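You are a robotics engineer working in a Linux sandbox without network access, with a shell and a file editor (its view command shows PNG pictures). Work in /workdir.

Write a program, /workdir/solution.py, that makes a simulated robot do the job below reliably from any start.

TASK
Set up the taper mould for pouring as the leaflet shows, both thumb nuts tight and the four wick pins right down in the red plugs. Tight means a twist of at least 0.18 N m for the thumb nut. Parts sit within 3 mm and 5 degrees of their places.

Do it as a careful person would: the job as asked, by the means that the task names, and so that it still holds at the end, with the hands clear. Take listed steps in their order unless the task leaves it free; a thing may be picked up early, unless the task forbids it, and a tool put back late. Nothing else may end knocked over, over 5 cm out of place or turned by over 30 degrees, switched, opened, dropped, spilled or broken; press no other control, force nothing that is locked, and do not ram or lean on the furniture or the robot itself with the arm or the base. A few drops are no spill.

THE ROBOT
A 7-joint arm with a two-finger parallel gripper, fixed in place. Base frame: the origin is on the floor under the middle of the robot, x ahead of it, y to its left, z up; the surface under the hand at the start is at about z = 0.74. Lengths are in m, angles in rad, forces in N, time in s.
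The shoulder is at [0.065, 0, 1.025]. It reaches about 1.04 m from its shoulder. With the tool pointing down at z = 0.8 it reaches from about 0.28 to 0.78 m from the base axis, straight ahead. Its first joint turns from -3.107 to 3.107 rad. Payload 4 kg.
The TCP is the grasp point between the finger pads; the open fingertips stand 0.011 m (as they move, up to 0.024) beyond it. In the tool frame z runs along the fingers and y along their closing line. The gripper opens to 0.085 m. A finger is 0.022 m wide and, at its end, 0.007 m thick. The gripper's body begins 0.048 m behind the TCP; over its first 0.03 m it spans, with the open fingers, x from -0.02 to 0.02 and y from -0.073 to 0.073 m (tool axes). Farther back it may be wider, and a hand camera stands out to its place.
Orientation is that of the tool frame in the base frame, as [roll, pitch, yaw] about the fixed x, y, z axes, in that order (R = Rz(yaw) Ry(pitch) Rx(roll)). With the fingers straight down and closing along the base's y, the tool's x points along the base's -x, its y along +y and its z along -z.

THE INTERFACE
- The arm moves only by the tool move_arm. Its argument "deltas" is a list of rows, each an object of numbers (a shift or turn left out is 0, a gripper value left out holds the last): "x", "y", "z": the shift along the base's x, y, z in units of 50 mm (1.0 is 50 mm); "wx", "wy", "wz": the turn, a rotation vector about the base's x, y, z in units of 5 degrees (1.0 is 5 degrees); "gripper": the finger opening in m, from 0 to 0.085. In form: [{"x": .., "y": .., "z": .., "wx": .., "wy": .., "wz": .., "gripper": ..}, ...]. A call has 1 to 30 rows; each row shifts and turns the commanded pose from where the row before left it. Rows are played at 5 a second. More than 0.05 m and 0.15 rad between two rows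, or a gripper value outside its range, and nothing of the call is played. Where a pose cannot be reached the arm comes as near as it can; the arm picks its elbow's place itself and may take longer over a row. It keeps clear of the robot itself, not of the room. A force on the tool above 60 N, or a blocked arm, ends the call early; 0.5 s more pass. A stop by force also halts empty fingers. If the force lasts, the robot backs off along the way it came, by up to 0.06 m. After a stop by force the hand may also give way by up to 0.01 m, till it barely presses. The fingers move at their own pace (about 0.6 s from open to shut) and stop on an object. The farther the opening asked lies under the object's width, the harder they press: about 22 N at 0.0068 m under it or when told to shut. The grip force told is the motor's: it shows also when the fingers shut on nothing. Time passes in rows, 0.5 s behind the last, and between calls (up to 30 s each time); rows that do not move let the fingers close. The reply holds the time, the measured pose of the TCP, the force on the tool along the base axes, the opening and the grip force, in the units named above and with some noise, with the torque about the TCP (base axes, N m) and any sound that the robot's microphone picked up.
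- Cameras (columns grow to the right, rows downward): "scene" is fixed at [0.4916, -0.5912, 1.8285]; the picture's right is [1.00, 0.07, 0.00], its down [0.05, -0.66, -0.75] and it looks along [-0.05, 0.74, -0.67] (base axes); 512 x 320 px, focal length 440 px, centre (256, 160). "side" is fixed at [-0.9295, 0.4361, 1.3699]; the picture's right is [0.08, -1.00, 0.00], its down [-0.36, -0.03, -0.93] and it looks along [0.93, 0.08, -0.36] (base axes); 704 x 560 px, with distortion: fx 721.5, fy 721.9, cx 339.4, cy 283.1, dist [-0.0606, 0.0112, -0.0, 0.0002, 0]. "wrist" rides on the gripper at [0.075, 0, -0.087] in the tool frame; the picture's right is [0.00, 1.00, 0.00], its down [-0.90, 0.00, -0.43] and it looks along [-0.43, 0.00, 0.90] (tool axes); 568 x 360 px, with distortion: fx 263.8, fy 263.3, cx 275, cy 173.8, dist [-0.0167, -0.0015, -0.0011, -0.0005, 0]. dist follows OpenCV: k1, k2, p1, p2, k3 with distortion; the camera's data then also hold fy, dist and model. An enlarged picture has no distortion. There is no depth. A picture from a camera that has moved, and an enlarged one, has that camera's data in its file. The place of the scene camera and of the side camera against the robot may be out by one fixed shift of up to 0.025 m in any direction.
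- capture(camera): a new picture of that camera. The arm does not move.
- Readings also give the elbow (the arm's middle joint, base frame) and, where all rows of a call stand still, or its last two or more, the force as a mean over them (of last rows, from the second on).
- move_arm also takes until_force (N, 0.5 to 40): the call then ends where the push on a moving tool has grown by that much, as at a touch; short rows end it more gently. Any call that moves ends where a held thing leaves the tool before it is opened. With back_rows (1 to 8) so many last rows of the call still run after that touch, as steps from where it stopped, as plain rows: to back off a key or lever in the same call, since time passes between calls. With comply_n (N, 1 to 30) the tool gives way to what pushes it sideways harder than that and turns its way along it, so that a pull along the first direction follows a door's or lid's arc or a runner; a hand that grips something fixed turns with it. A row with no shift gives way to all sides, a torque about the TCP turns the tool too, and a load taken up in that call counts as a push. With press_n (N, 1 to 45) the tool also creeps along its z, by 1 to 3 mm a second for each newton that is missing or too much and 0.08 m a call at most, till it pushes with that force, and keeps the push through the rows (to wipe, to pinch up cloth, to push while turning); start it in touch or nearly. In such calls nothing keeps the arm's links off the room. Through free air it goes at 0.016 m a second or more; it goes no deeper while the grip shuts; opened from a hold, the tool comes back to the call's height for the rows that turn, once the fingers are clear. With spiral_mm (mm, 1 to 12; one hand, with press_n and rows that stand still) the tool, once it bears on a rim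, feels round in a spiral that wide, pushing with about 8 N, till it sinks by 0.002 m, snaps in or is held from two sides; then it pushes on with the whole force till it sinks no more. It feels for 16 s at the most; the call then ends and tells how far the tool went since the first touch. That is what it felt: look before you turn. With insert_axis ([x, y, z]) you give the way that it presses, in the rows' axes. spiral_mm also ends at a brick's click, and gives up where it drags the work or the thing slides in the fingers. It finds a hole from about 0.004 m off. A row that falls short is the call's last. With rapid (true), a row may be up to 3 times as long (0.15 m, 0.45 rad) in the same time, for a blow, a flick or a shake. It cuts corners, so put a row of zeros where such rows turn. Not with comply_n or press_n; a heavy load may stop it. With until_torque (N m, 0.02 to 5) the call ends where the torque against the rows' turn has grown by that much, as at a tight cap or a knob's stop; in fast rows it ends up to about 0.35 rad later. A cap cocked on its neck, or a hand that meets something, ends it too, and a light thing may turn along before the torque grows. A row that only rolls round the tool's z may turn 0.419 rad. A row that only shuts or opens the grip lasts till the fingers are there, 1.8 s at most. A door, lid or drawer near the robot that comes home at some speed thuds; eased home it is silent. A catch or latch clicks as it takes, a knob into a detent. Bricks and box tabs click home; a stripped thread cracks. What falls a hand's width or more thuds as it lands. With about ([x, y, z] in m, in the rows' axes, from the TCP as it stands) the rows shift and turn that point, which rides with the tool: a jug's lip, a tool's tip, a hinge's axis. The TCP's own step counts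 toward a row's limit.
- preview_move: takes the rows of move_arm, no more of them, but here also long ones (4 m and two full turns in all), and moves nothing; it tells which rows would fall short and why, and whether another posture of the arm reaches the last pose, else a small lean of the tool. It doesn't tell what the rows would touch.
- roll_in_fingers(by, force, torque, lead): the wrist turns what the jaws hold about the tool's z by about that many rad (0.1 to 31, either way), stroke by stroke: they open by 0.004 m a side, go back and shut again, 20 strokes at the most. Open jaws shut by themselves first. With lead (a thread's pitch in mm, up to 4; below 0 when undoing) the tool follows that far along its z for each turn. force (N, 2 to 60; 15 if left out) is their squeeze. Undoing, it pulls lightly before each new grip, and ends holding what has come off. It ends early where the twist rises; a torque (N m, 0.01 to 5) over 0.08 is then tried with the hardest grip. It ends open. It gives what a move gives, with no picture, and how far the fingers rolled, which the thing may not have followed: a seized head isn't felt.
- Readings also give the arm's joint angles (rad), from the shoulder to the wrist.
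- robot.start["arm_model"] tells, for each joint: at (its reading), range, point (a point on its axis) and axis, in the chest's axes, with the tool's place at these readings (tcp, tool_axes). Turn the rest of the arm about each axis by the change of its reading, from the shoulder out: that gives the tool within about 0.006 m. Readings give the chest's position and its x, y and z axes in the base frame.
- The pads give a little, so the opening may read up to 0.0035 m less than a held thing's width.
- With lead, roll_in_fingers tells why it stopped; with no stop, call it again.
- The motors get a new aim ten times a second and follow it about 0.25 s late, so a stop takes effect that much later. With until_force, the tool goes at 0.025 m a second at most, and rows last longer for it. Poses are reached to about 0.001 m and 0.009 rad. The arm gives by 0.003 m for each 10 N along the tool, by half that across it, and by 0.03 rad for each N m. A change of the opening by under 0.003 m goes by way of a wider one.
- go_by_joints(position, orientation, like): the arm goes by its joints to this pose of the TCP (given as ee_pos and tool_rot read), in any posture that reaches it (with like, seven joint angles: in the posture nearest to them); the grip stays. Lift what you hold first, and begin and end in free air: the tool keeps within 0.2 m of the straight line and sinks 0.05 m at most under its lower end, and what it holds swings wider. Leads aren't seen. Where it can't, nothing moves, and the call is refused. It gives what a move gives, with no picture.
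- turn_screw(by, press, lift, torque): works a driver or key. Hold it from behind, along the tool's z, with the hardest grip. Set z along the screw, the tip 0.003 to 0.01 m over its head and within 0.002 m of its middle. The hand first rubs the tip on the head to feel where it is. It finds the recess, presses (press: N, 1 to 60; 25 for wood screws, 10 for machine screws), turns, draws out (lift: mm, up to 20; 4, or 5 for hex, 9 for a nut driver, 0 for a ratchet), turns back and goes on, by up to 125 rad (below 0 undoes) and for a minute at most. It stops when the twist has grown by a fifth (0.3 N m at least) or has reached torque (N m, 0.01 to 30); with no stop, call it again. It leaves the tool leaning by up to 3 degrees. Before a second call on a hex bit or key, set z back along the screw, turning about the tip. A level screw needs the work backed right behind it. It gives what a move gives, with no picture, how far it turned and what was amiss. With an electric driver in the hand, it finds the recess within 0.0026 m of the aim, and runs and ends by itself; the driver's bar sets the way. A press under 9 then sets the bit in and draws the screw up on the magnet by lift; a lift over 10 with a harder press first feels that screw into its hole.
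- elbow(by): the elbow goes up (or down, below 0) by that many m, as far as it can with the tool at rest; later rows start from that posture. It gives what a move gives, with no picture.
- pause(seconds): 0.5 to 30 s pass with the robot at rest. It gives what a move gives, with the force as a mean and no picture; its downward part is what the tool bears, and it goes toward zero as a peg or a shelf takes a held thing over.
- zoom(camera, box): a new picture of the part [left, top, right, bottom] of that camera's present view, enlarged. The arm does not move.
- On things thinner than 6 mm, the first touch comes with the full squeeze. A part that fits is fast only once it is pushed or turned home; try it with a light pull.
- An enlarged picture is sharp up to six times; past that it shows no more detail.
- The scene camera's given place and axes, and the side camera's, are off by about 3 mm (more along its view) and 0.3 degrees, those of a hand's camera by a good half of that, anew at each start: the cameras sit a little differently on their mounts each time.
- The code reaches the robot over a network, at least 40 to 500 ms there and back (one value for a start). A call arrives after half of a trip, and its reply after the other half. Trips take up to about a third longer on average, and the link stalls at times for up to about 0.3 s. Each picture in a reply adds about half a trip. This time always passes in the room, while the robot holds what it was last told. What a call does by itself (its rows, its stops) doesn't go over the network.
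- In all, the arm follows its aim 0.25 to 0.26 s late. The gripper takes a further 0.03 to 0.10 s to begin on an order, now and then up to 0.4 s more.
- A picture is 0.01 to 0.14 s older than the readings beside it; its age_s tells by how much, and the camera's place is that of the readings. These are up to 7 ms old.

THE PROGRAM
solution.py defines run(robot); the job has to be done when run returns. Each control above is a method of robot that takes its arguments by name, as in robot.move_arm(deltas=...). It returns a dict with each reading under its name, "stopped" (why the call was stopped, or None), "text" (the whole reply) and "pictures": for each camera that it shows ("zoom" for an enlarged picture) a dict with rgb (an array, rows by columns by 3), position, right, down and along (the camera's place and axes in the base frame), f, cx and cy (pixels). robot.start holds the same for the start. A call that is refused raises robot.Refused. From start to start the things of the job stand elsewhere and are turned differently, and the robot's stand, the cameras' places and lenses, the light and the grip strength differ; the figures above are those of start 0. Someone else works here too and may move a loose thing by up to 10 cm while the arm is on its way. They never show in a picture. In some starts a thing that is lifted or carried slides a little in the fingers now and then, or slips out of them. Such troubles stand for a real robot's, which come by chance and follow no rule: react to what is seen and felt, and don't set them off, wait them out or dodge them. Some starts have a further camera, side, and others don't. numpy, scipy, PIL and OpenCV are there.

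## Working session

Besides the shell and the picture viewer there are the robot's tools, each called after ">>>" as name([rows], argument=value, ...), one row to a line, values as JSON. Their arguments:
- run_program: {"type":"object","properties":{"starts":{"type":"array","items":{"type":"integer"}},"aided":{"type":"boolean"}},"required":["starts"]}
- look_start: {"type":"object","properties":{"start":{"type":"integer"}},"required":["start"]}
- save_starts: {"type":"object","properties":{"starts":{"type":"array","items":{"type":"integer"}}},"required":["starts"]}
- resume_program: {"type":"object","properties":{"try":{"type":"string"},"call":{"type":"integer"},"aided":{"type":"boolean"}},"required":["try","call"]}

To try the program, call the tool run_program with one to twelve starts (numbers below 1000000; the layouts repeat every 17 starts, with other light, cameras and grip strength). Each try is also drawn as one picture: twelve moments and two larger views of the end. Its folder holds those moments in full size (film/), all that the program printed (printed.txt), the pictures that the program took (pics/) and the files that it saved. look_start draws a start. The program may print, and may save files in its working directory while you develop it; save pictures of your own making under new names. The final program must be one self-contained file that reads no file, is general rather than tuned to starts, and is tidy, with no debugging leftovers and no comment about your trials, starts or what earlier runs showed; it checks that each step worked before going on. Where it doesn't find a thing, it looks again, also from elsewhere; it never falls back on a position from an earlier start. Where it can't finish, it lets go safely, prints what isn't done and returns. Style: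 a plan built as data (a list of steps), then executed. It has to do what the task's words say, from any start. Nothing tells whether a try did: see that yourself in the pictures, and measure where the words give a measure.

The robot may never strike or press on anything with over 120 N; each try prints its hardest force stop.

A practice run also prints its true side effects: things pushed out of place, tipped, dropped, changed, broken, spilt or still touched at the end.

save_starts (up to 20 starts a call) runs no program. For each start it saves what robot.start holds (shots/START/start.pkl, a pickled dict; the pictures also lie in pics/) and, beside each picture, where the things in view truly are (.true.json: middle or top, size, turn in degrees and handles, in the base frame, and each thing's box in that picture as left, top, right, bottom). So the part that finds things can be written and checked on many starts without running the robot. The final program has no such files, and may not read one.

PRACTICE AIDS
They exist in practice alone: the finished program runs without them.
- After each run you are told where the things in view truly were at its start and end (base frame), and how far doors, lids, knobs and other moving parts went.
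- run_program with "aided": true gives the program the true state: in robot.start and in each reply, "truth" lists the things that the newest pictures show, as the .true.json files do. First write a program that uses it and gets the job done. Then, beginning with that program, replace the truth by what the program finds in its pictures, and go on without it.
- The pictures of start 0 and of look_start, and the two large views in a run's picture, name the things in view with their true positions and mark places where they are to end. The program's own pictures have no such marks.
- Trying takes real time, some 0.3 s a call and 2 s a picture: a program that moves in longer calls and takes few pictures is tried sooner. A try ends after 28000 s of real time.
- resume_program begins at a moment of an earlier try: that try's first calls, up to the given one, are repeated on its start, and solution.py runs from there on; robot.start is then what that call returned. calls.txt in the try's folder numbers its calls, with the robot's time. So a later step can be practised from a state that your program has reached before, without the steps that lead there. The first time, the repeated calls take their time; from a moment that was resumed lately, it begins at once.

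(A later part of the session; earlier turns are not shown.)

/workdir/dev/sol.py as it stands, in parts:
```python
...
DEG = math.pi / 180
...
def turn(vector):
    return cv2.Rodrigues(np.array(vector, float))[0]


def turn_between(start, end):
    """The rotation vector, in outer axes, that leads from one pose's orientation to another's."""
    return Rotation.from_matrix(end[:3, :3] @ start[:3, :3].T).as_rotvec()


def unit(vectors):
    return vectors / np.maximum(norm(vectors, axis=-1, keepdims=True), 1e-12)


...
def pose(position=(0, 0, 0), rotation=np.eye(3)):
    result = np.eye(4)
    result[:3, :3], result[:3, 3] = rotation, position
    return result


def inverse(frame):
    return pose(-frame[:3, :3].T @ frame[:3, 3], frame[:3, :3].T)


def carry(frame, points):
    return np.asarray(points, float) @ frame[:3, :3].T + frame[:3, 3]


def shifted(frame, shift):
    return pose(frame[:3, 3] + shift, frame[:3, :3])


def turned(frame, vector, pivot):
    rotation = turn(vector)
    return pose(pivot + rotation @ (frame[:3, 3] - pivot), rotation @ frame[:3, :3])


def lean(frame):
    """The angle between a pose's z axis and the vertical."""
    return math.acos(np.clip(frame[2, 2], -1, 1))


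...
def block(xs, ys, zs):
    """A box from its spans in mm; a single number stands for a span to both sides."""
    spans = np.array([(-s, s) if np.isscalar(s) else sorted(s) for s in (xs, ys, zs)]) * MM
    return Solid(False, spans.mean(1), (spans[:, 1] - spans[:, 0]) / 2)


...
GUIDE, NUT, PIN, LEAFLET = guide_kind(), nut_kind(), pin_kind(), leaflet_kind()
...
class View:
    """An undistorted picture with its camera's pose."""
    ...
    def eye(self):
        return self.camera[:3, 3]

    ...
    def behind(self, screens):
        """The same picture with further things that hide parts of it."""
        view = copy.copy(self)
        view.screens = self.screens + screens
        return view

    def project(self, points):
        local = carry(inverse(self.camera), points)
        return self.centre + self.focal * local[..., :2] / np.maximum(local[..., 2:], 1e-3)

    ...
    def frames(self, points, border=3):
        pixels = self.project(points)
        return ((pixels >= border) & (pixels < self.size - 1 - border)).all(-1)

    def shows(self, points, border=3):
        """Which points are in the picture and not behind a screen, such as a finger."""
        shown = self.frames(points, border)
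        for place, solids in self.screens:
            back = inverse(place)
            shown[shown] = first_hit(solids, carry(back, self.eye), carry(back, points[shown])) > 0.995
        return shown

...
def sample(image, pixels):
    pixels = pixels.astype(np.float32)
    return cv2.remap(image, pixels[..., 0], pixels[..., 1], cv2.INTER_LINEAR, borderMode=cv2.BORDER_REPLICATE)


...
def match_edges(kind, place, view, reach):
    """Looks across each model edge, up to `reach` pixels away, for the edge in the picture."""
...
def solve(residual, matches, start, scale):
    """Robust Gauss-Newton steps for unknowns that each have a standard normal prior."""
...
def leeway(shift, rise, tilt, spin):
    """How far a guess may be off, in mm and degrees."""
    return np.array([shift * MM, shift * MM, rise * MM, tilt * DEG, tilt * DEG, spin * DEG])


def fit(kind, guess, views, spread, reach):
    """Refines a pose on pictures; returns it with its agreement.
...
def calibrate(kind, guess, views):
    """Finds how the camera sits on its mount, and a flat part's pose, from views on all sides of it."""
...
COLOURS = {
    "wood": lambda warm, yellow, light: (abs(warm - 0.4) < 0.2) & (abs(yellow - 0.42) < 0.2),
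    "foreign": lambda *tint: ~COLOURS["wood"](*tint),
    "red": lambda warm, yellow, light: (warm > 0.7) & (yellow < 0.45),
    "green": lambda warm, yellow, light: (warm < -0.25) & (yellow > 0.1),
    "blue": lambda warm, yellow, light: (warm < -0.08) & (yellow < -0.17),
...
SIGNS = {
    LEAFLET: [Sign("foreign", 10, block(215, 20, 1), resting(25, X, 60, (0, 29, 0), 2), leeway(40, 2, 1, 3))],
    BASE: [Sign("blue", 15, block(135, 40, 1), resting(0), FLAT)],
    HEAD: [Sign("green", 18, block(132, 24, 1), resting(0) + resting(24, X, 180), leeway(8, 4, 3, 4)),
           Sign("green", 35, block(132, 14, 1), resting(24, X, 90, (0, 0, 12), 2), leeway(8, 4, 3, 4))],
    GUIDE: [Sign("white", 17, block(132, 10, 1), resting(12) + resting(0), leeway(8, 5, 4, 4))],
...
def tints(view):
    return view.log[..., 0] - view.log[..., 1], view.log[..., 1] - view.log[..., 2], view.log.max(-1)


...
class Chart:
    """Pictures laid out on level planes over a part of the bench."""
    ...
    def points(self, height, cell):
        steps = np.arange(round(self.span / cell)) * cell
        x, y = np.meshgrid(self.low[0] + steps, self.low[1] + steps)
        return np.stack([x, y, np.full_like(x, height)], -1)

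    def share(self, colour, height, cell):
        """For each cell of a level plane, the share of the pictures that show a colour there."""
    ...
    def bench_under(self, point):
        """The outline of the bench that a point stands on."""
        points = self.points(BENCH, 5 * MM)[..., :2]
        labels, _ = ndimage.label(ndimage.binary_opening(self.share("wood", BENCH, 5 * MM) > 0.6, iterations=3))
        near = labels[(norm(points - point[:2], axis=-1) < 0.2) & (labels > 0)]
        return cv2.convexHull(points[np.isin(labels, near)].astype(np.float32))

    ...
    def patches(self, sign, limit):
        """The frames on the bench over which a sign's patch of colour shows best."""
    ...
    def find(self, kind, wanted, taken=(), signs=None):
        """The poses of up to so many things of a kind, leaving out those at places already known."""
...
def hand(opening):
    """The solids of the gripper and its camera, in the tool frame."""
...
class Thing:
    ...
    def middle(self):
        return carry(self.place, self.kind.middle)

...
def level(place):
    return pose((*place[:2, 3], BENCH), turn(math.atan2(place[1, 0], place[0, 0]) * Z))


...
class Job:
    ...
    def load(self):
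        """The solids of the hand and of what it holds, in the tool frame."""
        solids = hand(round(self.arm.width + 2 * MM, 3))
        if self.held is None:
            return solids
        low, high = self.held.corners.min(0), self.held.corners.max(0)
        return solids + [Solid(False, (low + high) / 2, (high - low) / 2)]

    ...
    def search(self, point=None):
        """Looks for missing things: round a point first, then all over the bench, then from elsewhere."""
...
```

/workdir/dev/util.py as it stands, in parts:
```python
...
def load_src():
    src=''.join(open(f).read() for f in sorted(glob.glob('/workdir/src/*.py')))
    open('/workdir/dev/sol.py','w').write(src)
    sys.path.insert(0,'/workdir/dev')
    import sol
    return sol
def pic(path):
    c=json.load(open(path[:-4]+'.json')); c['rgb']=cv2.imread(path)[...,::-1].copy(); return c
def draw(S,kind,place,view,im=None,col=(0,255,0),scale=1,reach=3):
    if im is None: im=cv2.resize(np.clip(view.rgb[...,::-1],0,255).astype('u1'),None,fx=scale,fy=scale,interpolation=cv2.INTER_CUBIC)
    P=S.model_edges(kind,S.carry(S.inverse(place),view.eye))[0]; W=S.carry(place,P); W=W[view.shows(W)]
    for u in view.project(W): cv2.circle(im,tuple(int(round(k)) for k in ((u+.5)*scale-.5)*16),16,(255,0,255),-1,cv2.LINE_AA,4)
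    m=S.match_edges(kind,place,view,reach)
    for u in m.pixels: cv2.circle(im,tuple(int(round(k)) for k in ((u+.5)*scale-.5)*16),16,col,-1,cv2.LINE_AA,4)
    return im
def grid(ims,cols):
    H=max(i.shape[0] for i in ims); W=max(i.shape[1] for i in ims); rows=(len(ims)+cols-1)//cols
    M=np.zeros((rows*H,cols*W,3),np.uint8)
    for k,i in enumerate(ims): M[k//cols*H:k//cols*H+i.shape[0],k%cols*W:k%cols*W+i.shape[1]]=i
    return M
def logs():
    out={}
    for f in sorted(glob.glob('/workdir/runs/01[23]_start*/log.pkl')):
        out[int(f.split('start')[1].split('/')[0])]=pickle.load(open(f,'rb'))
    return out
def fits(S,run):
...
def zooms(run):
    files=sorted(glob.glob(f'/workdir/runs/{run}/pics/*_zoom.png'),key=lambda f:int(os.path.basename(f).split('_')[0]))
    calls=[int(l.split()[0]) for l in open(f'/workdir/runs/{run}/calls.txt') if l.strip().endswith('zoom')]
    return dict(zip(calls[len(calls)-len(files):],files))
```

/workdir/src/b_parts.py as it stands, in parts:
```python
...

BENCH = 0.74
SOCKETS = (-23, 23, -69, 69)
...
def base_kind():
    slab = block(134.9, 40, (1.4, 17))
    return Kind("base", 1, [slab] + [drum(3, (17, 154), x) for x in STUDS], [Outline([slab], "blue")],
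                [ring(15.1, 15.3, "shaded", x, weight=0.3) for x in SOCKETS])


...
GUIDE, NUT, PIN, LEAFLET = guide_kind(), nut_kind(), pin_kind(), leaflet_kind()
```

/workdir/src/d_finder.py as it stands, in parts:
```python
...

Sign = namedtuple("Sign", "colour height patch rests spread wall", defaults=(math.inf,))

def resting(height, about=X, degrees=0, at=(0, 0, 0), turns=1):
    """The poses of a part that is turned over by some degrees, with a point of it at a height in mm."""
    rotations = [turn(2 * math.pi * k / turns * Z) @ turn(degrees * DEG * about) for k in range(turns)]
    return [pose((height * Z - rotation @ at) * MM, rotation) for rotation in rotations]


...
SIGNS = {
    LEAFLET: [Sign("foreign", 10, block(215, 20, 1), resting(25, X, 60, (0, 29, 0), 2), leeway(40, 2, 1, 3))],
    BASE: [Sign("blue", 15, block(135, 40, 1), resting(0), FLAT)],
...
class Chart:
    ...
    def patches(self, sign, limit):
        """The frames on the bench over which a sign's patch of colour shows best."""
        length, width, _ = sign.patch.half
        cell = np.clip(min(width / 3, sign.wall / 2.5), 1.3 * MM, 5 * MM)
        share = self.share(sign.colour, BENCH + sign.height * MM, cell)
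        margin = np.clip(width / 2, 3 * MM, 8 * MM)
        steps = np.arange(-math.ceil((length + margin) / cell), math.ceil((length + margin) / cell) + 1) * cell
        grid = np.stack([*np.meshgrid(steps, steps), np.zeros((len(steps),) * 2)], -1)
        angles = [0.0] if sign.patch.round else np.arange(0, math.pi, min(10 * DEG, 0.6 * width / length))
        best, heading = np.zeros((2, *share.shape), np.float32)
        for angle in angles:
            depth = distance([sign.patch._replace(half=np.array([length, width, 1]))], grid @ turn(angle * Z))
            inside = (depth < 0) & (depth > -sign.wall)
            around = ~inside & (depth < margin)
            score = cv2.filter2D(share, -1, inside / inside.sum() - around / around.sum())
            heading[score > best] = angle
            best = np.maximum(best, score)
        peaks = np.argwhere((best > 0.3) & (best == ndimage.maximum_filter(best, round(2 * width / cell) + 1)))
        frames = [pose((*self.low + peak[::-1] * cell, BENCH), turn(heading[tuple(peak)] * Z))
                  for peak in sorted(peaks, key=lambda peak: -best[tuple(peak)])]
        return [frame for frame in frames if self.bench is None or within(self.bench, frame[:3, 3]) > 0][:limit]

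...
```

View /tmp/show.png

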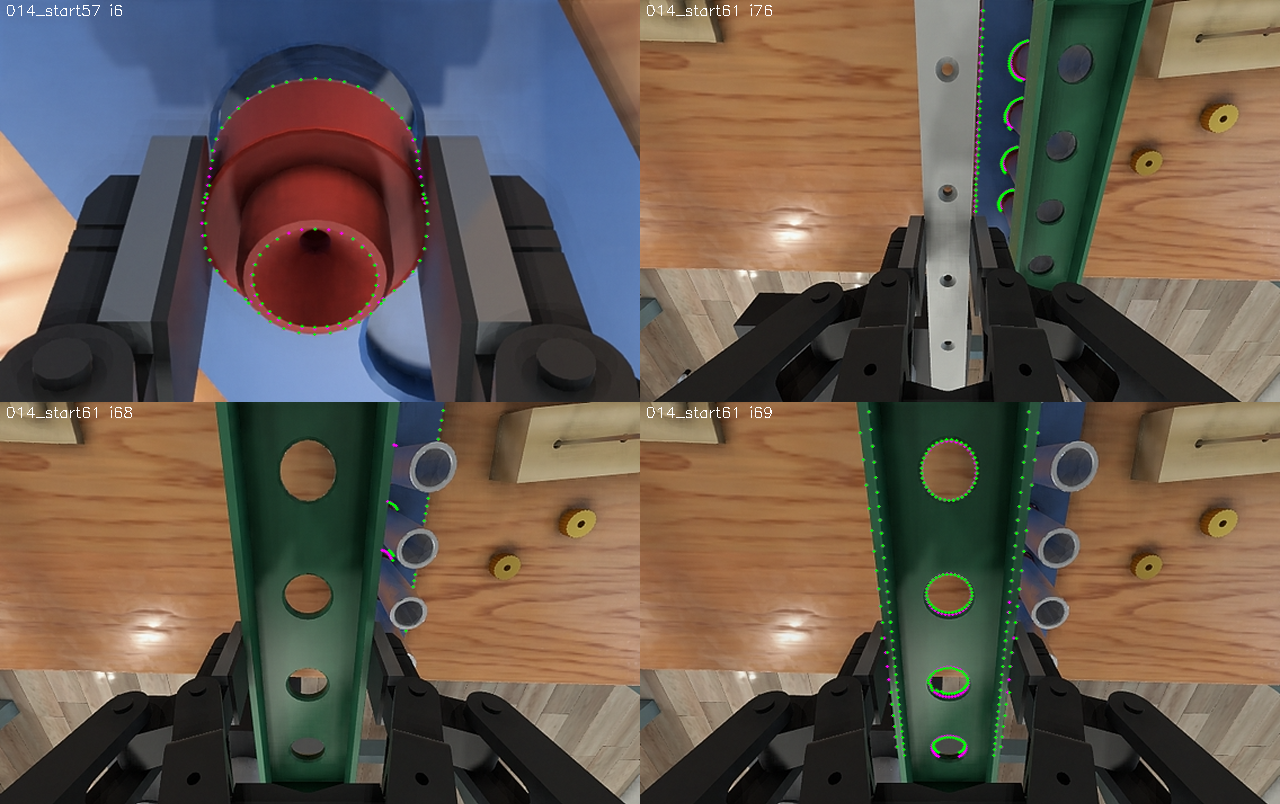

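```bash
cd /workdir; cat > dev/rebias.py <<'E'
import sys,re,collections; sys.path.insert(0,'/workdir/dev')
from util import *
S=load_src()
def calib(run):
    P=zooms(run); L=open(f'/workdir/runs/{run}/trace.txt').read().split('\n')
    i=[k for k,l in enumerate(L) if 'calib' in l][0]; n=int(L[i].split()[1]); last=int(re.match(r'\s+#(\d+)',[l for l in L[:i] if l.strip().startswith('#')][-1])[1])+1
    ns=[c for c in P if c<=last][-n:]; V=[S.View(pic(P[c])) for c in ns]
    for v in V: v.screens=[(v.camera@S.inverse(S.LENS),S.hand(0.089))]
    return V
def go(run,verbose=True):
    F=fits(S,run); P=zooms(run); V=calib(run)
    guess=[g for k,g,*_ in F if k is S.BASE][0]; guess=S.level(guess)
    raw=pickle.load(open(f'/workdir/runs/{run}/fits.pkl','rb')); n,c,_=raw[0][5][0]
    old=S.inverse(S.View(pic(P[n])).camera)@c
    m,p,q=S.calibrate(S.BASE,guess,V)
    print(run,'mount',m[:3,3]*1e3,S.turn_between(np.eye(4),m)*1e3,'base',p[:3,3]*1e3,q)
    D=S.inverse(old)@m; G=collections.defaultdict(list); ctx={}
    c=''
    for l in open(f'/workdir/runs/{run}/trace.txt'):
        if l.startswith('>'): c=l.split()[1]; k=0
        mm=re.search(r' i(\d+)$',l.rstrip())
        if mm: k+=1; ctx[int(mm[1])]=(c,k)
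    grip=None
    for i,(k,g,p,s,r,mk) in enumerate(F):
        c,j=ctx[i]
        if c=='take' and j not in(1,3) or k is S.BASE: continue
        vs=mk()
        for v in vs: v.camera=v.camera@D
        if c=='look_in_hand':
            if ctx[i-1][0]=='look_in_hand': continue
            pp,q=S.fit(k,p,vs,s,0.002); G[(c,k.name)].append([*((pp-g)[:3,3]*1e3),q]); continue
        pp,q=S.fit(k,p,vs,s,0.002); G[(c+str(j),k.name)].append([0,0,(S.carry(pp,k.middle)[2]-k.middle[2]-0.74)*1e3,q])
    return G
if __name__=='__main__':
    A=collections.defaultdict(list)
    for run in sys.argv[1:]:
        for k,v in go(run).items(): A[k]+=v
    for k in sorted(A,key=lambda k:k[::-1]): print(k,len(A[k]),np.median(A[k],0),np.std(A[k],0))
E
python3 dev/rebias.py 014_start57 014_start61; sed -i 's/block(134.9, 40, (1.4, 17))/block(134.9, 40, (1.4, 18))/; s/ring(15.1, 15.3, "shaded"/ring(15.1, 16.3, "shaded"/' src/b_parts.py; python3 dev/rebias.py 014_start57 014_start61; cat dev/dims.py
```

```text
014_start57 mount [ 0.44 -0.06  1.97] [ 0.87  1.63 -4.07] base [478.32 -74.76 739.82] 0.9664082687338504
014_start61 mount [ 0.11  2.15  2.66] [ 2.48 -0.04 -0.29] base [ 450.01 -157.79  739.81] 0.974712643678161
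('take1', 'guide') 1 [ 0.00  0.00  9.94  1.00] [ 0.00  0.00  0.00  0.00]
('take3', 'guide') 1 [  0.00   0.00  10.18   0.99] [ 0.00  0.00  0.00  0.00]
('check_seat1', 'head') 2 [   0.00    0.00  108.56    0.93] [ 0.00  0.00  0.03  0.00]
('look_in_hand', 'head') 2 [-0.12  0.35  3.45  0.84] [ 0.15  0.12  2.12  0.00]
('take1', 'head') 2 [ 0.00  0.00 -2.02  0.98] [ 0.00  0.00  0.01  0.00]
('take3', 'head') 2 [ 0.00  0.00 -1.49  0.97] [ 0.00  0.00  0.08  0.00]
('check_seat1', 'plug') 8 [  0.00   0.00  11.42   1.00] [ 0.00  0.00  0.87  0.12]
('look_in_hand', 'plug') 8 [-1.68  0.11  2.35  0.94] [ 0.25  0.39  0.42  0.01]
('take1', 'plug') 8 [ 0.00  0.00 -1.22  0.93] [ 0.00  0.00  0.27  0.02]
('take3', 'plug') 8 [ 0.00  0.00 -0.79  0.93] [ 0.00  0.00  0.51  0.03]
('check_seat1', 'tube') 8 [  0.00   0.00  24.55   0.98] [ 0.00  0.00  0.17  0.02]
('look_in_hand', 'tube') 9 [-1.63 -0.07  1.78  0.70] [ 0.21  0.39  0.64  0.05]
('take1', 'tube') 9 [ 0.00  0.00 -1.75  0.90] [ 0.00  0.00  0.67  0.07]
('take3', 'tube') 9 [ 0.00  0.00 -1.32  0.88] [ 0.00  0.00  0.51  0.07]
014_start57 mount [ 0.47  0.17  1.64] [ 1.13  1.67 -4.51] base [478.29 -74.75 739.15] 0.9621447028423776
014_start61 mount [ 0.09  2.43  2.32] [ 2.88 -0.02 -0.21] base [ 449.98 -157.77  739.15] 0.9742017879948917
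('take1', 'guide') 1 [  0.00   0.00  10.30   1.00] [ 0.00  0.00  0.00  0.00]
('take3', 'guide') 1 [  0.00   0.00  10.59   0.99] [ 0.00  0.00  0.00  0.00]
('check_seat1', 'head') 2 [   0.00    0.00  108.95    0.94] [ 0.00  0.00  0.05  0.00]
('look_in_hand', 'head') 2 [-0.17  0.36  3.05  0.84] [ 0.14  0.11  2.15  0.00]
('take1', 'head') 2 [ 0.00  0.00 -1.63  0.98] [ 0.00  0.00  0.00  0.00]
('take3', 'head') 2 [ 0.00  0.00 -1.10  0.97] [ 0.00  0.00  0.08  0.00]
('check_seat1', 'plug') 8 [  0.00   0.00  11.79   0.99] [ 0.00  0.00  0.89  0.11]
('look_in_hand', 'plug') 8 [-1.71  0.12  1.95  0.94] [ 0.25  0.40  0.41  0.01]
('take1', 'plug') 8 [ 0.00  0.00 -0.83  0.93] [ 0.00  0.00  0.27  0.02]
('take3', 'plug') 8 [ 0.00  0.00 -0.30  0.93] [ 0.00  0.00  0.49  0.03]
('check_seat1', 'tube') 8 [  0.00   0.00  24.92   0.97] [ 0.00  0.00  0.17  0.02]
('look_in_hand', 'tube') 9 [-1.68 -0.08  1.38  0.70] [ 0.21  0.40  0.63  0.05]
('take1', 'tube') 9 [ 0.00  0.00 -1.35  0.90] [ 0.00  0.00  0.67  0.07]
('take3', 'tube') 9 [ 0.00  0.00 -0.92  0.89] [ 0.00  0.00  0.50  0.07]
import sys; sys.path.insert(0,'/workdir/dev')
from util import *
import copy
from scipy.optimize import least_squares
S=load_src(); L=logs()
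D=[]
for s,(T,log) in L.items():
    B=[t for t in T if t['name']=='mould base'][0]; P=S.pose([*B['centre'][:2],0.74],S.turn(B['yaw']*S.DEG*S.Z))
    V=[S.View(z).behind([(tool,S.hand(w+.002))]) for t,tool,w,z in log]
    V=[v for v in V if v.frames(S.carry(P,S.BASE.corners)).mean()>0.5]
    m,p,q=S.calibrate(S.BASE,P,V)
    for v in V: v.camera=v.camera@m
    D.append((p,V,[S.match_edges(S.BASE,p,v,2) for v in V]))
def res(x,split=False):
    out=[];cl=[]
    for i,(p,V,M) in enumerate(D):
        y=x[7+9*i:16+9*i]*1e-3
        mt=S.pose(y[:3],S.turn(y[3:6])); pl=S.shifted(S.turned(p,y[8]*S.Z,p[:3,3]),[y[6],y[7],0.74-p[2,3]])
        for v,m in zip(V,M):
            if not len(m.points): continue
            Q=m.points.copy(); rg=m.weights<0.9; top=~rg&(Q[:,2]>0.0176); bot=~rg&(Q[:,2]<0.0016)
            Q[~rg,0]+=x[0]*1e-3*Q[~rg,0]/.135; Q[~rg,1]+=x[1]*1e-3*Q[~rg,1]/.04
            Q[top,2]+=x[2]*1e-3; Q[bot,2]+=x[3]*1e-3; Q[rg,2]+=x[4]*1e-3
            c=np.round((Q[rg,0]-.023)/.046)*.046+.023; Q[rg,0]=c*(1+x[6]/69)+(Q[rg,0]-c)*(1+x[5]/15.3); Q[rg,1]*=1+x[5]/15.3
            w=copy.copy(v); w.camera=v.camera@mt
            out.append(((w.project(S.carry(pl,Q))-m.pixels)*m.normals).sum(1)*np.sqrt(m.weights)); cl.append(top*1+bot*2+rg*3)
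    if split: return np.concatenate(out),np.concatenate(cl)
    return np.concatenate(out+[x*0.01])
r=least_squares(res,np.zeros(7+9*len(D)),loss='soft_l1',f_scale=0.4,max_nfev=12,diff_step=None)
print('dx dy ztop zbot zring rring pitch',r.x[:7]); print(r.x[7:].reshape(-1,9))
e,c=res(r.x,True)
for k in (1,2,3): print(k,(c==k).sum(),e[c==k].mean(),e[c==k].std())
```

```bash
cd /workdir; sed -i 's/block(134.9, 40, (1.4, 18))/block(134.9, 40, (1.4, 17))/; s/ring(15.1, 16.3, "shaded"/ring(15.1, 15.3, "shaded"/' src/b_parts.py; cat > /tmp/t3.py <<'E'
import sys; sys.path.insert(0,'/workdir/dev')
from util import *
import copy
from scipy.optimize import least_squares
S=load_src(); L=logs()
for s,(T,log) in L.items():
    B=[t for t in T if t['name']=='mould base'][0]; P=S.pose([*B['centre'][:2],0.74],S.turn(B['yaw']*S.DEG*S.Z))
    mk=lambda tags:[S.View(z).behind([(tool,S.hand(w+.002))]) for t,tool,w,z in log if t in tags]
    out=[]
    for tags in (('base','mid'),('base','mid','near'),('base','mid','near','survey')):
        m,p,q=S.calibrate(S.BASE,P,mk(tags)); out+=[m[:3,3]*1e3,'%.2f'%((p[2,3]-.74)*1e3)]
    V=mk(tags); M=[]
    for v in V: w=copy.copy(v); w.camera=v.camera@m; M.append(S.match_edges(S.BASE,p,w,2))
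    def res(x):
        y=x*1e-3; mt=m@S.pose(y[:3],S.turn(y[3:6])); pl=S.shifted(S.turned(p,y[9]*S.Z,p[:3,3]),y[6:9]); o=[]
        for v,mm in zip(V,M):
            w=copy.copy(v); w.camera=v.camera@mt; w.focal=v.focal*(1+y[10])*np.array([1,1+y[11]])
            o.append(((w.project(S.carry(pl,mm.points))-mm.pixels)*mm.normals).sum(1)*np.sqrt(mm.weights))
        return np.concatenate(o+[x*.01])
    r=least_squares(res,np.zeros(12),loss='soft_l1',f_scale=0.4,max_nfev=12)
    print(s,*out,'| free f:',r.x[:3],'z %.2f'%r.x[8],'f‰',r.x[10:])
z=log[-1][3]; print({k:v for k,v in z.items() if k!='rgb'},z['rgb'].shape)
E
python3 /tmp/t3.py; cat runs/014_start57/pics/177_zoom.json; cat runs/014_start57/pics/000_wrist.json;  python3 -c "
import cv2;print(cv2.imread('/workdir/runs/014_start57/pics/177_zoom.png').shape)"
```

```text
52 [-1.10 -0.76  0.29] -0.11 [-0.85 -0.53  0.32] -0.05 [-0.61 -0.91  0.10] -0.06 | free f: [ 0.05  0.18 -0.11] z 0.03 f‰ [ 1.08 -1.70]
53 [ 0.82 -0.08 -0.03] -0.10 [ 0.95  0.09 -0.01] -0.11 [ 0.93  0.10 -0.01] -0.11 | free f: [-0.01 -0.00 -0.01] z -0.01 f‰ [ 0.12 -0.65]
57 [ 0.01 -0.05  1.91] -0.24 [ 0.19 -0.41  1.93] -0.24 [ 0.13 -0.46  1.88] -0.25 | free f: [ 0.08 -0.09  0.31] z -0.03 f‰ [-1.29 -0.66]
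58 [ 0.31  1.85 -0.53] -0.30 [ 0.65  1.47 -0.76] -0.39 [ 0.34  1.58 -0.75] -0.36 | free f: [ 0.09 -0.08  0.02] z -0.07 f‰ [-0.47  1.17]
59 [-1.02 -0.84  2.17] -0.23 [-1.04 -0.47  2.28] -0.23 [-1.00 -0.45  2.27] -0.22 | free f: [ 0.04 -0.00 -0.02] z -0.05 f‰ [ 0.74 -1.09]
51 [-0.55  1.29 -2.22] 0.14 [ 0.02  1.56 -2.30] 0.17 [ 0.01  1.47 -2.43] 0.25 | free f: [-0.03  0.09 -0.17] z 0.09 f‰ [ 0.59 -0.61]
56 [-0.33 -2.15 -5.15] 0.12 [ 0.33 -1.00 -5.17] 0.30 [ 0.57 -1.05 -5.15] 0.34 | free f: [-0.00  0.00 -0.38] z -0.05 f‰ [ 1.83 -0.67]
66 [-1.00 -1.64 -0.50] 0.11 [-0.72 -1.13 -0.48] 0.13 [-0.80 -1.14 -0.51] 0.13 | free f: [ 0.04  0.02 -0.07] z 0.00 f‰ [ 0.83 -1.52]
{'position': array([ 0.41,  0.10,  0.92]), 'right': array([ 0.93,  0.36, -0.00]), 'down': array([ 0.33, -0.84,  0.43]), 'along': array([ 0.15, -0.40, -0.90]), 'f': 296.1, 'cx': 283.4, 'cy': 199.9, 'age_s': 0.043} (357, 568, 3)
{"position": [0.5273, -0.1009, 1.0313], "right": [-0.2731, -0.9619, -0.0024], "down": [-0.8701, 0.246, 0.427], "along": [-0.4101, 0.1187, -0.9043], "f": 854.9, "cx": 283.2, "cy": 40.1, "age_s": 0.027}{"position": [0.3659, 0.0674, 1.1706], "right": [0.0003, 1.0, 0.0004], "down": [0.9024, -0.0003, 0.431], "along": [0.431, 0.0002, -0.9024], "f": 263.8, "cx": 275.0, "cy": 173.8, "fy": 263.3, "dist": [-0.0167, -0.0015, -0.0011, -0.0005, 0], "model": "radial", "age_s": 0.016}(357, 568, 3)
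```

```bash
cd /workdir; cat > dev/dims2.py <<'E'
import sys,re,collections; sys.path.insert(0,'/workdir/dev')
from util import *
from scipy.optimize import least_squares
S=load_src()
FOOT={'plug':12,'tube':26,'head':110,'guide':134,'nut':142,'pin':25}
def data(run):
    F=fits(S,run); ctx={}; c=''
    for l in open(f'/workdir/runs/{run}/trace.txt'):
        if l.startswith('>'): c=l.split()[1]; k=0
        mm=re.search(r' i(\d+)$',l.rstrip())
        if mm: k+=1; ctx[int(mm[1])]=(c,k)
    for i,(k,g,p,s,r,mk) in enumerate(F):
        c,j=ctx[i]
        if k is S.BASE or k.name not in KINDS: continue
        if c=='take' and j==4:
            z={'guide':12,'pin':6.5}.get(k.name,0)
            if abs(p[2,3]-.74-z/1e3)>.003 or S.lean(p)>0.05: continue
            yield 'take',k,S.shifted(p,(0.74+z/1e3-p[2,3])*S.Z),mk()
        elif c=='check_seat' and k.name not in('nut','pin'): yield 'seat',k,S.shifted(g,(0.74+FOOT[k.name]/1e3-g[2,3])*S.Z),mk()
        elif c=='look_in_hand' and ctx[i-1][0]!='look_in_hand' and k.round and abs(g[2,2])>.99 and k.name!='pin': yield 'hand',k,g,mk()
def cls(k,P):
    P=P*1e3
    if k.round:
        r=np.hypot(P[:,0],P[:,1]); zs=np.array(sorted({round(1e3*(s.centre[2]+a*s.half[2]),1) for s in k.solids for a in(-1,1)}|{round(l.points[0,2]*1e3,1) for l in k.loops}))
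        return [(round(a,1),(zs[abs(zs-b).argmin()] if abs(zs-b).min()<.05 else -1)) for a,b in zip(r,P[:,2])]
    out=[]
    for x,y,z in P:
        cs=np.array(S.SOCKETS+S.STUDS); c=cs[abs(cs-x).argmin()]; r=np.hypot(x-c,y)
        if any(abs(r-np.hypot(*(l.points[0,:2]*1e3-[c,0])))<.01 and abs(l.points[0,2]*1e3-z)<.01 and len(l.points)<=48 for l in k.loops): out.append((round(r,1),round(z,1)))
        elif round(abs(y),2) in(24,21,10): out.append((-round(abs(y)),round(z)))
        else: out.append((-round(abs(x)),round(z)))
    return out
KINDS=sys.argv[1].split(',')
D=collections.defaultdict(list)
for run in sys.argv[2:]:
    for tag,k,p,V in data(run):
        p,q=S.fit(k,p,V,S.leeway(2,.001,.001,1),0.002)
        if q>.5: D[k].append((tag,p,V,[S.match_edges(k,p,v,2.5) for v in V]))
for k,items in D.items():
    C=[[cls(k,m.points) for m in M] for *_,M in items]; cnt=collections.Counter(c for a in C for b in a for c in b); names=[c for c in sorted(cnt) if cnt[c]>30]
    rows=[];rhs=[];n=len(names); N=2*n+3*len(items)
    for it,((tag,p,V,M),CC) in enumerate(zip(items,C)):
        for v,m,cc in zip(V,M,CC):
            if not len(m.points): continue
            W=S.carry(p,m.points); u=v.project(W); e=((m.pixels-u)*m.normals).sum(1)
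            sl=lambda d:((v.project(W+d*1e-4)-u)*m.normals).sum(1)*10
            P=m.points
            if k.round: out=S.unit(P*[1,1,0])
            else:
                cs=np.array(S.SOCKETS+S.STUDS)/1e3; c=cs[abs(cs[None]-P[:,:1]).argmin(1)]
                out=np.array([S.unit((pp-[c0,0,0])*[1,1,0]) if a[0]>0 else (np.sign(pp[1])*S.Y if a[0]>-30 else np.sign(pp[0])*S.X) for pp,c0,a in zip(P,c,cc)])
            A=np.zeros((len(P),N)); so,sz=sl(out@p[:3,:3].T),sl(p[:3,2])
            for j,a in enumerate(cc):
                if a in names: A[j,names.index(a)]=so[j]; A[j,n+names.index(a)]=sz[j]
            A[:,2*n+3*it]=sl(S.X); A[:,2*n+3*it+1]=sl(S.Y); A[:,2*n+3*it+2]=0 if k.round else sl(np.cross(S.Z,W-p[:3,3])/.1)
            rows.append(A); rhs.append(e)
    A=np.vstack(rows); b=np.concatenate(rhs); w=np.ones(len(b)); pr=np.r_[np.full(n,.1),np.full(n,3.),np.full(N-2*n,.1)]
    for _ in range(8): x=np.linalg.solve((A.T*w)@A+np.diag(pr),(A.T*w)@b); w=1/(1+((A@x-b)/.8)**2)
    print(k.name,collections.Counter(t for t,*_ in items))
    for j,a in enumerate(names): print('   r,z',a,'n',cnt[a],'dr %.2f dz %.2f'%(x[j],x[n+j]))
    for tag in('hand','take','seat'):
        d=[x[2*n+3*i:2*n+3*i+2] for i,t in enumerate(items) if t[0]==tag]
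        if d: print('  ',tag,np.mean(d,0))
E
python3 dev/dims2.py plug,tube,head,guide 014_start57 014_start61
```

```text
plug Counter({'take': 8, 'hand': 8, 'seat': 8})
   r,z (np.float64(7.5), np.float64(23.8)) n 646 dr -0.28 dz 0.12
   r,z (np.float64(8.4), np.float64(23.8)) n 70 dr -0.12 dz 0.29
   r,z (np.float64(14.4), -1) n 287 dr -0.07 dz 0.00
   r,z (np.float64(14.4), np.float64(0.0)) n 395 dr -0.16 dz 0.64
   r,z (np.float64(14.4), np.float64(14.0)) n 696 dr -0.03 dz -0.10
   hand [ 0.49  0.00]
   take [ 0.01  0.02]
   seat [-0.09  0.04]
tube Counter({'take': 9, 'hand': 8, 'seat': 8})
   r,z (np.float64(9.6), np.float64(90.0)) n 1147 dr 0.16 dz -1.16
   r,z (np.float64(12.8), np.float64(90.0)) n 1527 dr -0.07 dz -0.89
   r,z (np.float64(13.0), -1) n 1952 dr -0.11 dz -0.00
   r,z (np.float64(13.0), np.float64(0.0)) n 336 dr -0.32 dz -0.61
   r,z (np.float64(13.0), np.float64(90.0)) n 701 dr -0.23 dz -0.95
   hand [-0.81 -0.00]
   take [-0.38 -0.15]
   seat [-0.56  0.17]
head Counter({'take': 2, 'seat': 2})
   r,z (-96, 24) n 80 dr -0.27 dz -1.17
   r,z (-24, 24) n 398 dr -0.16 dz -0.47
   r,z (-21, 24) n 558 dr -0.32 dz 0.43
   r,z (np.float64(3.5), np.float64(24.0)) n 52 dr -0.30 dz -1.33
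   r,z (np.float64(9.2), np.float64(7.5)) n 859 dr -0.11 dz -0.80
   take [-0.01 -0.17]
   seat [-0.07 -0.03]
guide Counter({'take': 1})
   r,z (-10, 8) n 134 dr -0.03 dz -0.13
   r,z (np.float64(1.8), np.float64(6.2)) n 109 dr -0.13 dz -1.16
   take [ 0.03  0.53]
```

```bash
cd /workdir; sed -i 's/^BENCH = 0.74/BENCH = 0.739/; s/block(134.9, 40, (1.4, 17))/block(134.9, 40, (2.2, 17.9))/; s/ring(15.1, 15.3, "shaded"/ring(15.1, 16.2, "shaded"/' src/b_parts.py
sed -i 's/0\.74+/S.BENCH+/g; s/-\.74-/-S.BENCH-/; s/yield .hand.,k,g,mk()/yield "hand",k,S.shifted(g,(0.001 if run<"015" else 0)*S.Z),mk()/; s/print(.   r,z.,a,/print("   r,z",[float(t) for t in a],/' dev/dims2.py; python3 dev/dims2.py plug,tube,head,guide 014_start57 014_start61
cat > /tmp/t4.py <<'E'
import sys; sys.path.insert(0,'/workdir/dev')
from util import *
S=load_src(); P=zooms('014_start57'); V=[S.View(pic(P[c])) for c in sorted(P)[:28]]
for v in V: v.screens=[(v.camera@S.inverse(S.LENS),S.hand(0.089))]
C=S.Chart(V,(0.35,0.2),0.75); C.bench=C.bench_under(np.array([.478,-.075,0]))
lf=C.find(S.LEAFLET,1); V=[v.behind([(lf[0],S.LEAFLET_SCREEN)]) for v in V]; C=S.Chart(V,(0.35,0.2),0.75,C.bench)
sg=S.SIGNS[S.GUIDE][0]; fr=C.patches(sg,4); print([f[:2,3] for f in fr])
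for f in fr:
  for r in sg.rests: p,q=S.fit(S.GUIDE,f@r,V,sg.spread,0.0073); print(p[:3,3]*1e3,q)
a=C.share('white',0.757,0.002); b=C.share('wood',0.74,0.002)
im=np.dstack([a,b*.5,a])*255; cv2.polylines(im,[((C.bench[:,0]-C.low)/.002).astype(np.int32)],True,(0,0,255))
p=S.pose((.646,-.321,.752),S.turn(-91*S.DEG*S.Z))
ims=[draw(S,S.GUIDE,p,v) for v in V if v.frames(S.carry(p,S.GUIDE.corners)).mean()>.5][:4]
cv2.imwrite('/tmp/a.png',np.hstack([im.astype('u1'),cv2.resize(grid(ims,2),None,fx=1,fy=1)[:750].tolist() if 0 else np.pad(grid(ims,2),((0,750-grid(ims,2).shape[0]),(0,0),(0,0)))]))
E
python3 /tmp/t4.py; ls -la /tmp/a.png
```

```text
plug Counter({'take': 8, 'hand': 8, 'seat': 8})
   r,z [7.5, 23.8] n 655 dr -0.29 dz 0.92
   r,z [8.4, 23.8] n 115 dr 0.33 dz 0.31
   r,z [14.4, -1.0] n 294 dr -0.06 dz 0.00
   r,z [14.4, 0.0] n 378 dr -0.14 dz 1.67
   r,z [14.4, 14.0] n 771 dr -0.03 dz 0.67
   hand [ 0.88 -0.00]
   take [ 0.32  0.19]
   seat [ 0.33 -0.19]
tube Counter({'take': 9, 'hand': 8, 'seat': 8})
   r,z [9.6, 90.0] n 1123 dr 0.17 dz -0.49
   r,z [12.8, 90.0] n 1569 dr -0.05 dz -0.19
   r,z [13.0, -1.0] n 2018 dr -0.09 dz 0.00
   r,z [13.0, 0.0] n 452 dr -0.36 dz 0.35
   r,z [13.0, 90.0] n 751 dr -0.25 dz -0.19
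   hand [-0.29 -0.01]
   take [-0.11 -0.03]
   seat [-0.11  0.05]
head Counter({'take': 2, 'seat': 2})
   r,z [-96.0, 24.0] n 80 dr -0.11 dz -0.44
   r,z [-24.0, 24.0] n 400 dr -0.04 dz -0.14
   r,z [-21.0, 24.0] n 559 dr -0.21 dz 0.67
   r,z [3.5, 24.0] n 61 dr -0.26 dz -0.54
   r,z [9.2, 7.5] n 888 dr -0.11 dz -0.13
   take [ 0.01 -0.05]
   seat [-0.04 -0.01]
guide Counter({'take': 1})
   r,z [-10.0, 8.0] n 134 dr 0.02 dz -0.06
   r,z [1.8, 6.2] n 112 dr -0.09 dz -0.65
   take [ 0.02  0.24]
[array([ 0.65, -0.32])]
[ 647.82 -322.32  751.59] 0.974937343358396
[ 647.86 -322.34  751.47] 0.974937343358396
-rw-r--r-- 1 agent agent 1514985 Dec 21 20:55 /tmp/a.png
```

View /tmp/a.png

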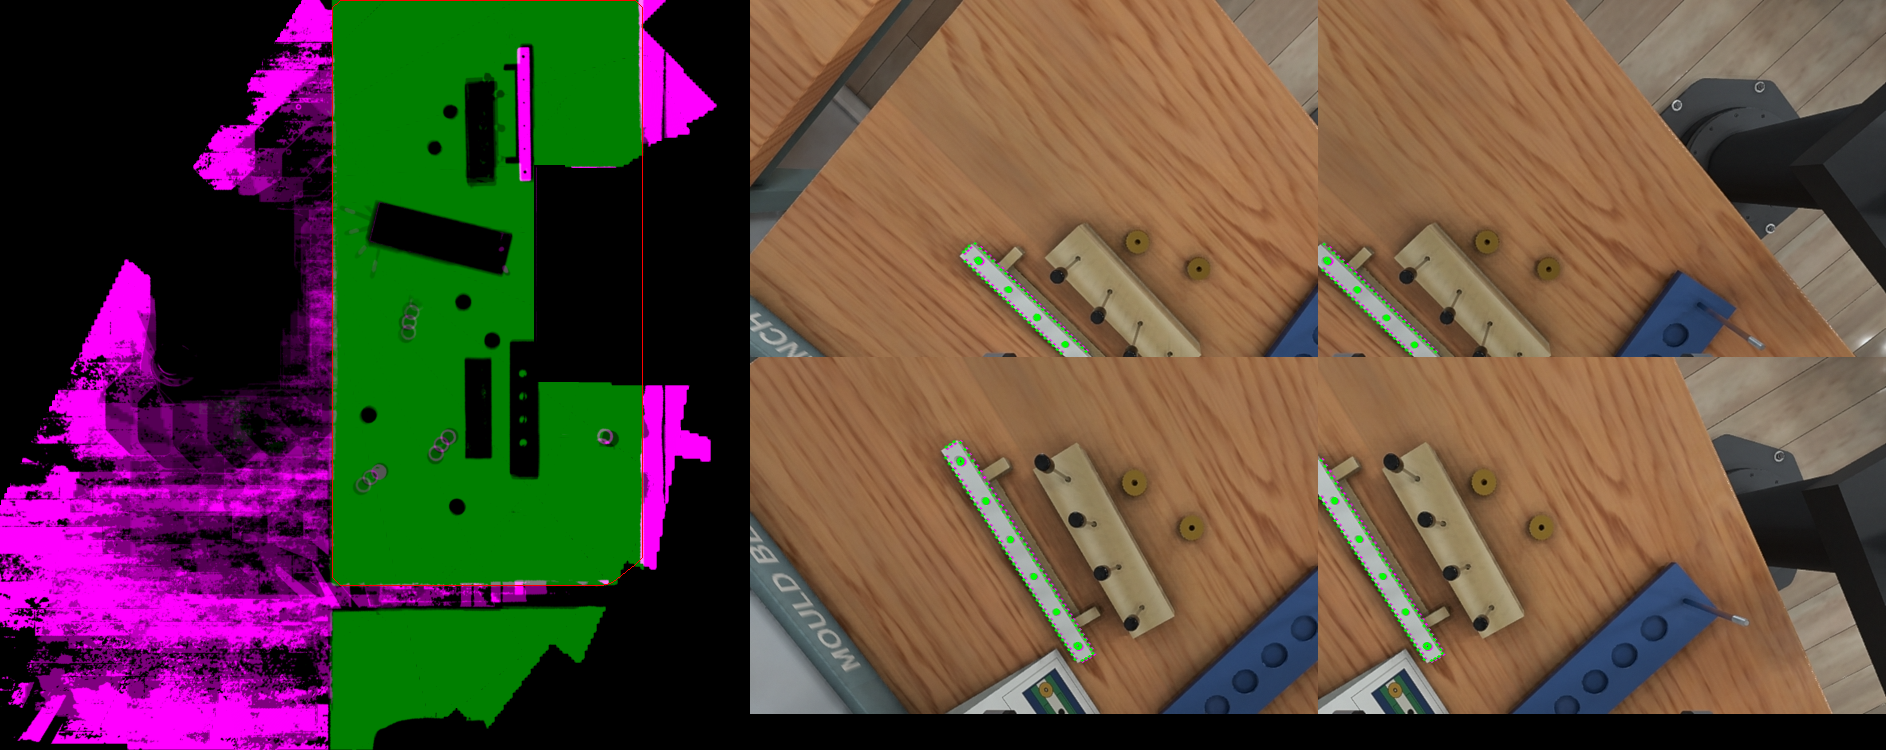

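```bash
cd /workdir; cat > /tmp/t5.py <<'E'
import sys; sys.path.insert(0,'/workdir/dev')
from util import *
from rebias import calib,S
P=zooms('014_start57'); V=[S.View(pic(P[c])) for c in sorted(P)[:28]]
for v in V: v.screens=[(v.camera@S.inverse(S.LENS),S.hand(0.089))]
m,p,q=S.calibrate(S.BASE,S.pose((.478,-.075,.739),S.turn(14*S.DEG*S.Z)),calib('014_start57'))
for v in V: v.camera=v.camera@m
C=S.Chart(V,(0.35,0.2),0.75); C.bench=C.bench_under(np.array([.478,-.075,0]))
lf=C.find(S.LEAFLET,1); print(lf[0][:3,3]*1e3); V=[v.behind([(lf[0],S.LEAFLET_SCREEN)]) for v in V]; C=S.Chart(V,(0.35,0.2),0.75,C.bench)
sg=S.SIGNS[S.GUIDE][0]; fr=C.patches(sg,4); print([(f[:2,3]*1e3,np.degrees(np.arctan2(f[1,0],f[0,0]))) for f in fr])
for f in fr:
  for r in sg.rests: p,q=S.fit(S.GUIDE,f@r,V,sg.spread,0.0073); print(p[:3,3]*1e3,q,np.degrees(S.lean(p)))
E
python3 /tmp/t5.py; sed -i 's/^BENCH = 0.739/BENCH = 0.74/' src/b_parts.py;  python3 /tmp/t5.py; sed -i 's/^BENCH = 0.74/BENCH = 0.739/' src/b_parts.py
```

```text
[676.26  -4.64 742.93]
[(array([ 646.67, -320.00]), np.float64(88.54802040014934))]
[ 647.61 -321.42  749.17] 0.981203007518797 4.402895416031562
[ 647.66 -321.44  749.00] 0.9824561403508771 4.359886052675242
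[ 638.61 -400.62  742.69]
[(array([680.00, -10.00]), np.float64(88.54802040014934)), (array([680.00, -70.00]), np.float64(88.54802040014934)), (array([ 683.33,  116.67]), np.float64(88.54802040014934)), (array([ 820.00, -213.33]), np.float64(177.09604080029868))]
[680.17 -11.52 749.46] 0.15384615384615385 3.9395459315519634
[680.36 -10.86 740.97] 0.18729096989966554 2.5264332479006852
[681.75 -73.22 745.90] 0.2094175960346964 3.728782805002212
[678.92 -74.66 737.81] 0.20320197044334976 4.899520494462578
[ 683.63  118.98  752.91] 0.2744405182567727 2.598789899177124
[ 686.24  119.98  742.35] 0.25986078886310904 6.724118209586168
[ 818.40 -211.63  754.90] 0.1872146118721461 1.454359385514655
[ 818.28 -210.86  742.94] 0.12589928057553956 3.7130664974350047
```

```bash
cd /workdir; cat > /tmp/t6.py <<'E'
import sys; sys.path.insert(0,'/workdir/dev')
from util import *
from rebias import calib,S
from tfind import views,L
sets={}
for run in ('014_start57','014_start61'):
    P=zooms(run); V=[S.View(pic(P[c])) for c in sorted(P)[:28]]
    for v in V: v.screens=[(v.camera@S.inverse(S.LENS),S.hand(0.089))]
    sets[run]=V
for s,(T,log) in L.items(): sets[s]=[S.View(z).behind([(tool,S.hand(w+.002))]) for t,tool,w,z in log if t=='survey']
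for s,V in sets.items():
    C=S.Chart(V,(0.35,0.2),0.75); C.bench=C.bench_under(np.array([.45,0.1,0]))
    sg=S.SIGNS[S.LEAFLET][0]; o=[]
    for f in C.patches(sg,6):
        p,q=max([S.fit(S.LEAFLET,f@r,V,sg.spread,0.029) for r in sg.rests],key=lambda t:t[1])
        W=S.carry(p,S.LEAFLET.skin); t=n=0
        for v,c in zip(V,C.casts):
            sh=v.shows(W)
            if sh.any():
                m=S.COLOURS['foreign'](*(a-b for a,b in zip(S.tints(v),c))).astype('f4'); t+=S.sample(m,v.project(W[sh])[None]).sum(); n+=sh.sum()
        o.append('(%.0f,%.0f %.0f q%.2f f%.2f)'%(*(p[:2,3]*1e3),np.degrees(np.arctan2(p[1,0],p[0,0])),q,t/max(n,1)))
    print(s,*o)
E
python3 /tmp/t6.py
```

```text
014_start57 (639,-336 -90 q0.41 f0.40) (677,-5 -90 q0.96 f1.00) (638,-535 -90 q0.31 f0.23) (678,-95 -90 q0.58 f0.85) (621,193 -90 q0.31 f0.60)
014_start61 (640,-459 -92 q0.53 f0.30) (640,-490 -91 q0.45 f0.28) (676,-58 -90 q0.99 f0.99) (669,-335 89 q0.32 f0.43) (523,103 -93 q0.18 f0.41)
52 (685,-220 -87 q0.33 f0.38) (683,-127 -88 q0.27 f0.52) (727,78 -89 q0.92 f0.99) (723,553 -64 q0.60 f0.56) (417,-24 -0 q0.23 f0.69) (448,-24 -0 q0.23 f0.64)
53 (640,-73 -89 q0.45 f0.54) (642,-242 -90 q0.37 f0.30) (685,137 -89 q0.80 f1.00) (596,71 76 q0.39 f0.49) (631,214 76 q0.29 f0.45) (547,220 -104 q0.28 f0.59)
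57 (641,-307 -91 q0.49 f0.40) (678,-6 -90 q0.97 f1.00) (462,-122 14 q0.36 f0.58)
58 (802,167 -46 q0.38 f0.25) (553,472 -45 q0.97 f0.99) (677,294 -46 q0.50 f0.53) (514,334 -44 q0.46 f0.73) (640,347 142 q0.12 f0.64) (577,402 141 q0.21 f0.66)
59 (631,-249 -91 q0.41 f0.46) (676,-6 -90 q1.00 f0.99) (730,210 -174 q0.34 f0.75) (575,-80 89 q0.28 f0.42) (521,146 -91 q0.23 f0.48)
51 (550,486 -45 q0.95 f0.99) (640,339 -45 q0.41 f0.60) (750,229 -45 q0.45 f0.36) (356,308 26 q0.21 f0.58) (306,284 26 q0.24 f0.62)
56 (643,-77 -90 q0.32 f0.49) (683,161 -88 q1.00 f1.00) (686,83 -88 q0.38 f0.80) (646,-289 -89 q0.32 f0.24) (450,186 -155 q0.34 f0.72)
66 (630,-251 -93 q0.45 f0.34) (632,-202 -93 q0.42 f0.39) (685,87 -89 q0.93 f0.99) (689,404 71 q0.23 f0.34) (611,135 -88 q0.18 f0.62) (626,-339 -92 q0.48 f0.24)
```

```bash
cd /workdir; python3 - <<'E'
p='/workdir/src/d_finder.py'; s=open(p).read()
s=s.replace('block(215, 20, 1), resting(25, X, 60, (0, 29, 0), 2), leeway(40, 2, 1, 3))','block(220, 50, 1), resting(84, X, 60, (0, 94, 0), 2), leeway(50, 2, 1, 3))')
s=s.replace("min(10 * DEG, 0.6 * width / length)","min(10 * DEG, 0.6 * min(width, 0.025) / length)")
open(p,'w').write(s)
E
sed -i 's/0.029)/0.035)/' /tmp/t6.py; python3 /tmp/t6.py
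```

```text
014_start57 (562,-96 14 q0.38 f0.66) (417,-133 14 q0.37 f0.66) (677,-5 -90 q0.99 f1.00) (677,-96 -90 q0.57 f0.85) (531,-225 -92 q0.30 f0.49) (708,202 104 q0.22 f0.77)
014_start61 (373,-121 -178 q0.40 f0.77) (676,-58 -90 q0.99 f0.99) (527,-199 1 q0.24 f0.64) (502,-251 -81 q0.17 f0.42) (517,-327 -83 q0.27 f0.48)
52 (417,59 180 q0.38 f0.78) (417,59 180 q0.37 f0.78) (418,59 180 q0.39 f0.78) (418,59 180 q0.39 f0.78) (433,59 180 q0.37 f0.76) (432,59 180 q0.36 f0.76)
53 (596,71 76 q0.32 f0.52) (550,233 -104 q0.43 f0.60) (684,136 -89 q0.86 f1.00) (524,-33 -90 q0.12 f0.57) (550,641 175 q0.24 f0.44) (550,641 175 q0.29 f0.45)
57 (413,-135 14 q0.38 f0.66) (563,-96 15 q0.38 f0.67) (677,-6 -90 q1.00 f1.00) (852,223 -177 q0.21 f0.97) (537,-221 -96 q0.12 f0.46) (678,-95 -90 q0.47 f0.84)
58 (482,483 137 q0.22 f0.57) (503,327 -50 q0.23 f0.70) (629,312 127 q0.23 f0.59) (553,472 -45 q0.99 f0.99) (798,565 119 q0.30 f0.78) (285,660 -98 q0.15 f0.41)
59 (676,-6 -90 q1.00 f0.99) (446,6 6 q0.34 f0.58) (580,20 6 q0.34 f0.69) (834,220 -174 q0.41 f0.96) (576,141 90 q0.22 f0.44) (577,-77 91 q0.26 f0.42)
51 (332,387 -153 q0.51 f0.54) (406,426 -153 q0.34 f0.63) (549,486 -45 q0.97 f0.99) (280,850 113 q0.42 f0.88) (801,567 119 q0.31 f0.82) (317,769 115 q0.39 f0.62)
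56 (403,164 -155 q0.52 f0.75) (543,229 -155 q0.42 f0.76) (683,161 -88 q1.00 f0.99) (735,381 -174 q0.28 f0.80) (635,352 -75 q0.20 f0.66) (527,349 -84 q0.26 f0.54)
66 (685,87 -89 q0.96 f0.98) (366,-0 20 q0.46 f0.68) (718,391 66 q0.27 f0.60) (484,42 20 q0.29 f0.55) (526,145 -159 q0.27 f0.66) (734,564 -115 q0.43 f0.52)
```

```bash
cd /workdir; python3 - <<'E'
p='/workdir/src/d_finder.py'; s=open(p).read()
s=s.replace('block(220, 50, 1), resting(84, X, 60, (0, 94, 0), 2), leeway(50, 2, 1, 3))]','block(215, 20, 1), resting(25, X, 60, (0, 29, 0), 2), leeway(50, 2, 1, 3),\n                   bulk=0.11)]')
s=s.replace("min(10 * DEG, 0.6 * min(width, 0.025) / length)","min(10 * DEG, 0.6 * width / length)")
s=s.replace('''Sign = namedtuple("Sign", "colour height patch rests spread wall", defaults=(math.inf,))''','''# A thing shows as a patch of colour at a height in mm. The patch may be a ring with a `wall`, or the rim
# of a mass that is at least `bulk` wide. `rests` are the poses that the thing may have over its patch.
Sign = namedtuple("Sign", "colour height patch rests spread wall bulk", defaults=(math.inf, 0))''')
s=s.replace('''        margin = np.clip(width / 2''','''        disc = cv2.getStructuringElement(cv2.MORPH_ELLIPSE, (2 * round(sign.bulk / cell / 2) + 1,) * 2)
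        share = cv2.morphologyEx(share, cv2.MORPH_OPEN, disc)
        margin = np.clip(width / 2''')
open(p,'w').write(s)
E
python3 /tmp/t6.py
```

```text
014_start57 (677,-5 -90 q0.96 f1.00)
014_start61 (676,-58 -90 q0.99 f0.99)
52 (727,78 -89 q0.92 f0.99)
53
57 (678,-6 -90 q0.97 f1.00)
58 (553,472 -45 q0.97 f0.99)
59 (676,-6 -90 q1.00 f0.99)
51 (550,486 -45 q0.95 f0.99)
56 (683,161 -88 q1.00 f1.00)
66 (685,87 -89 q0.93 f0.99)
```

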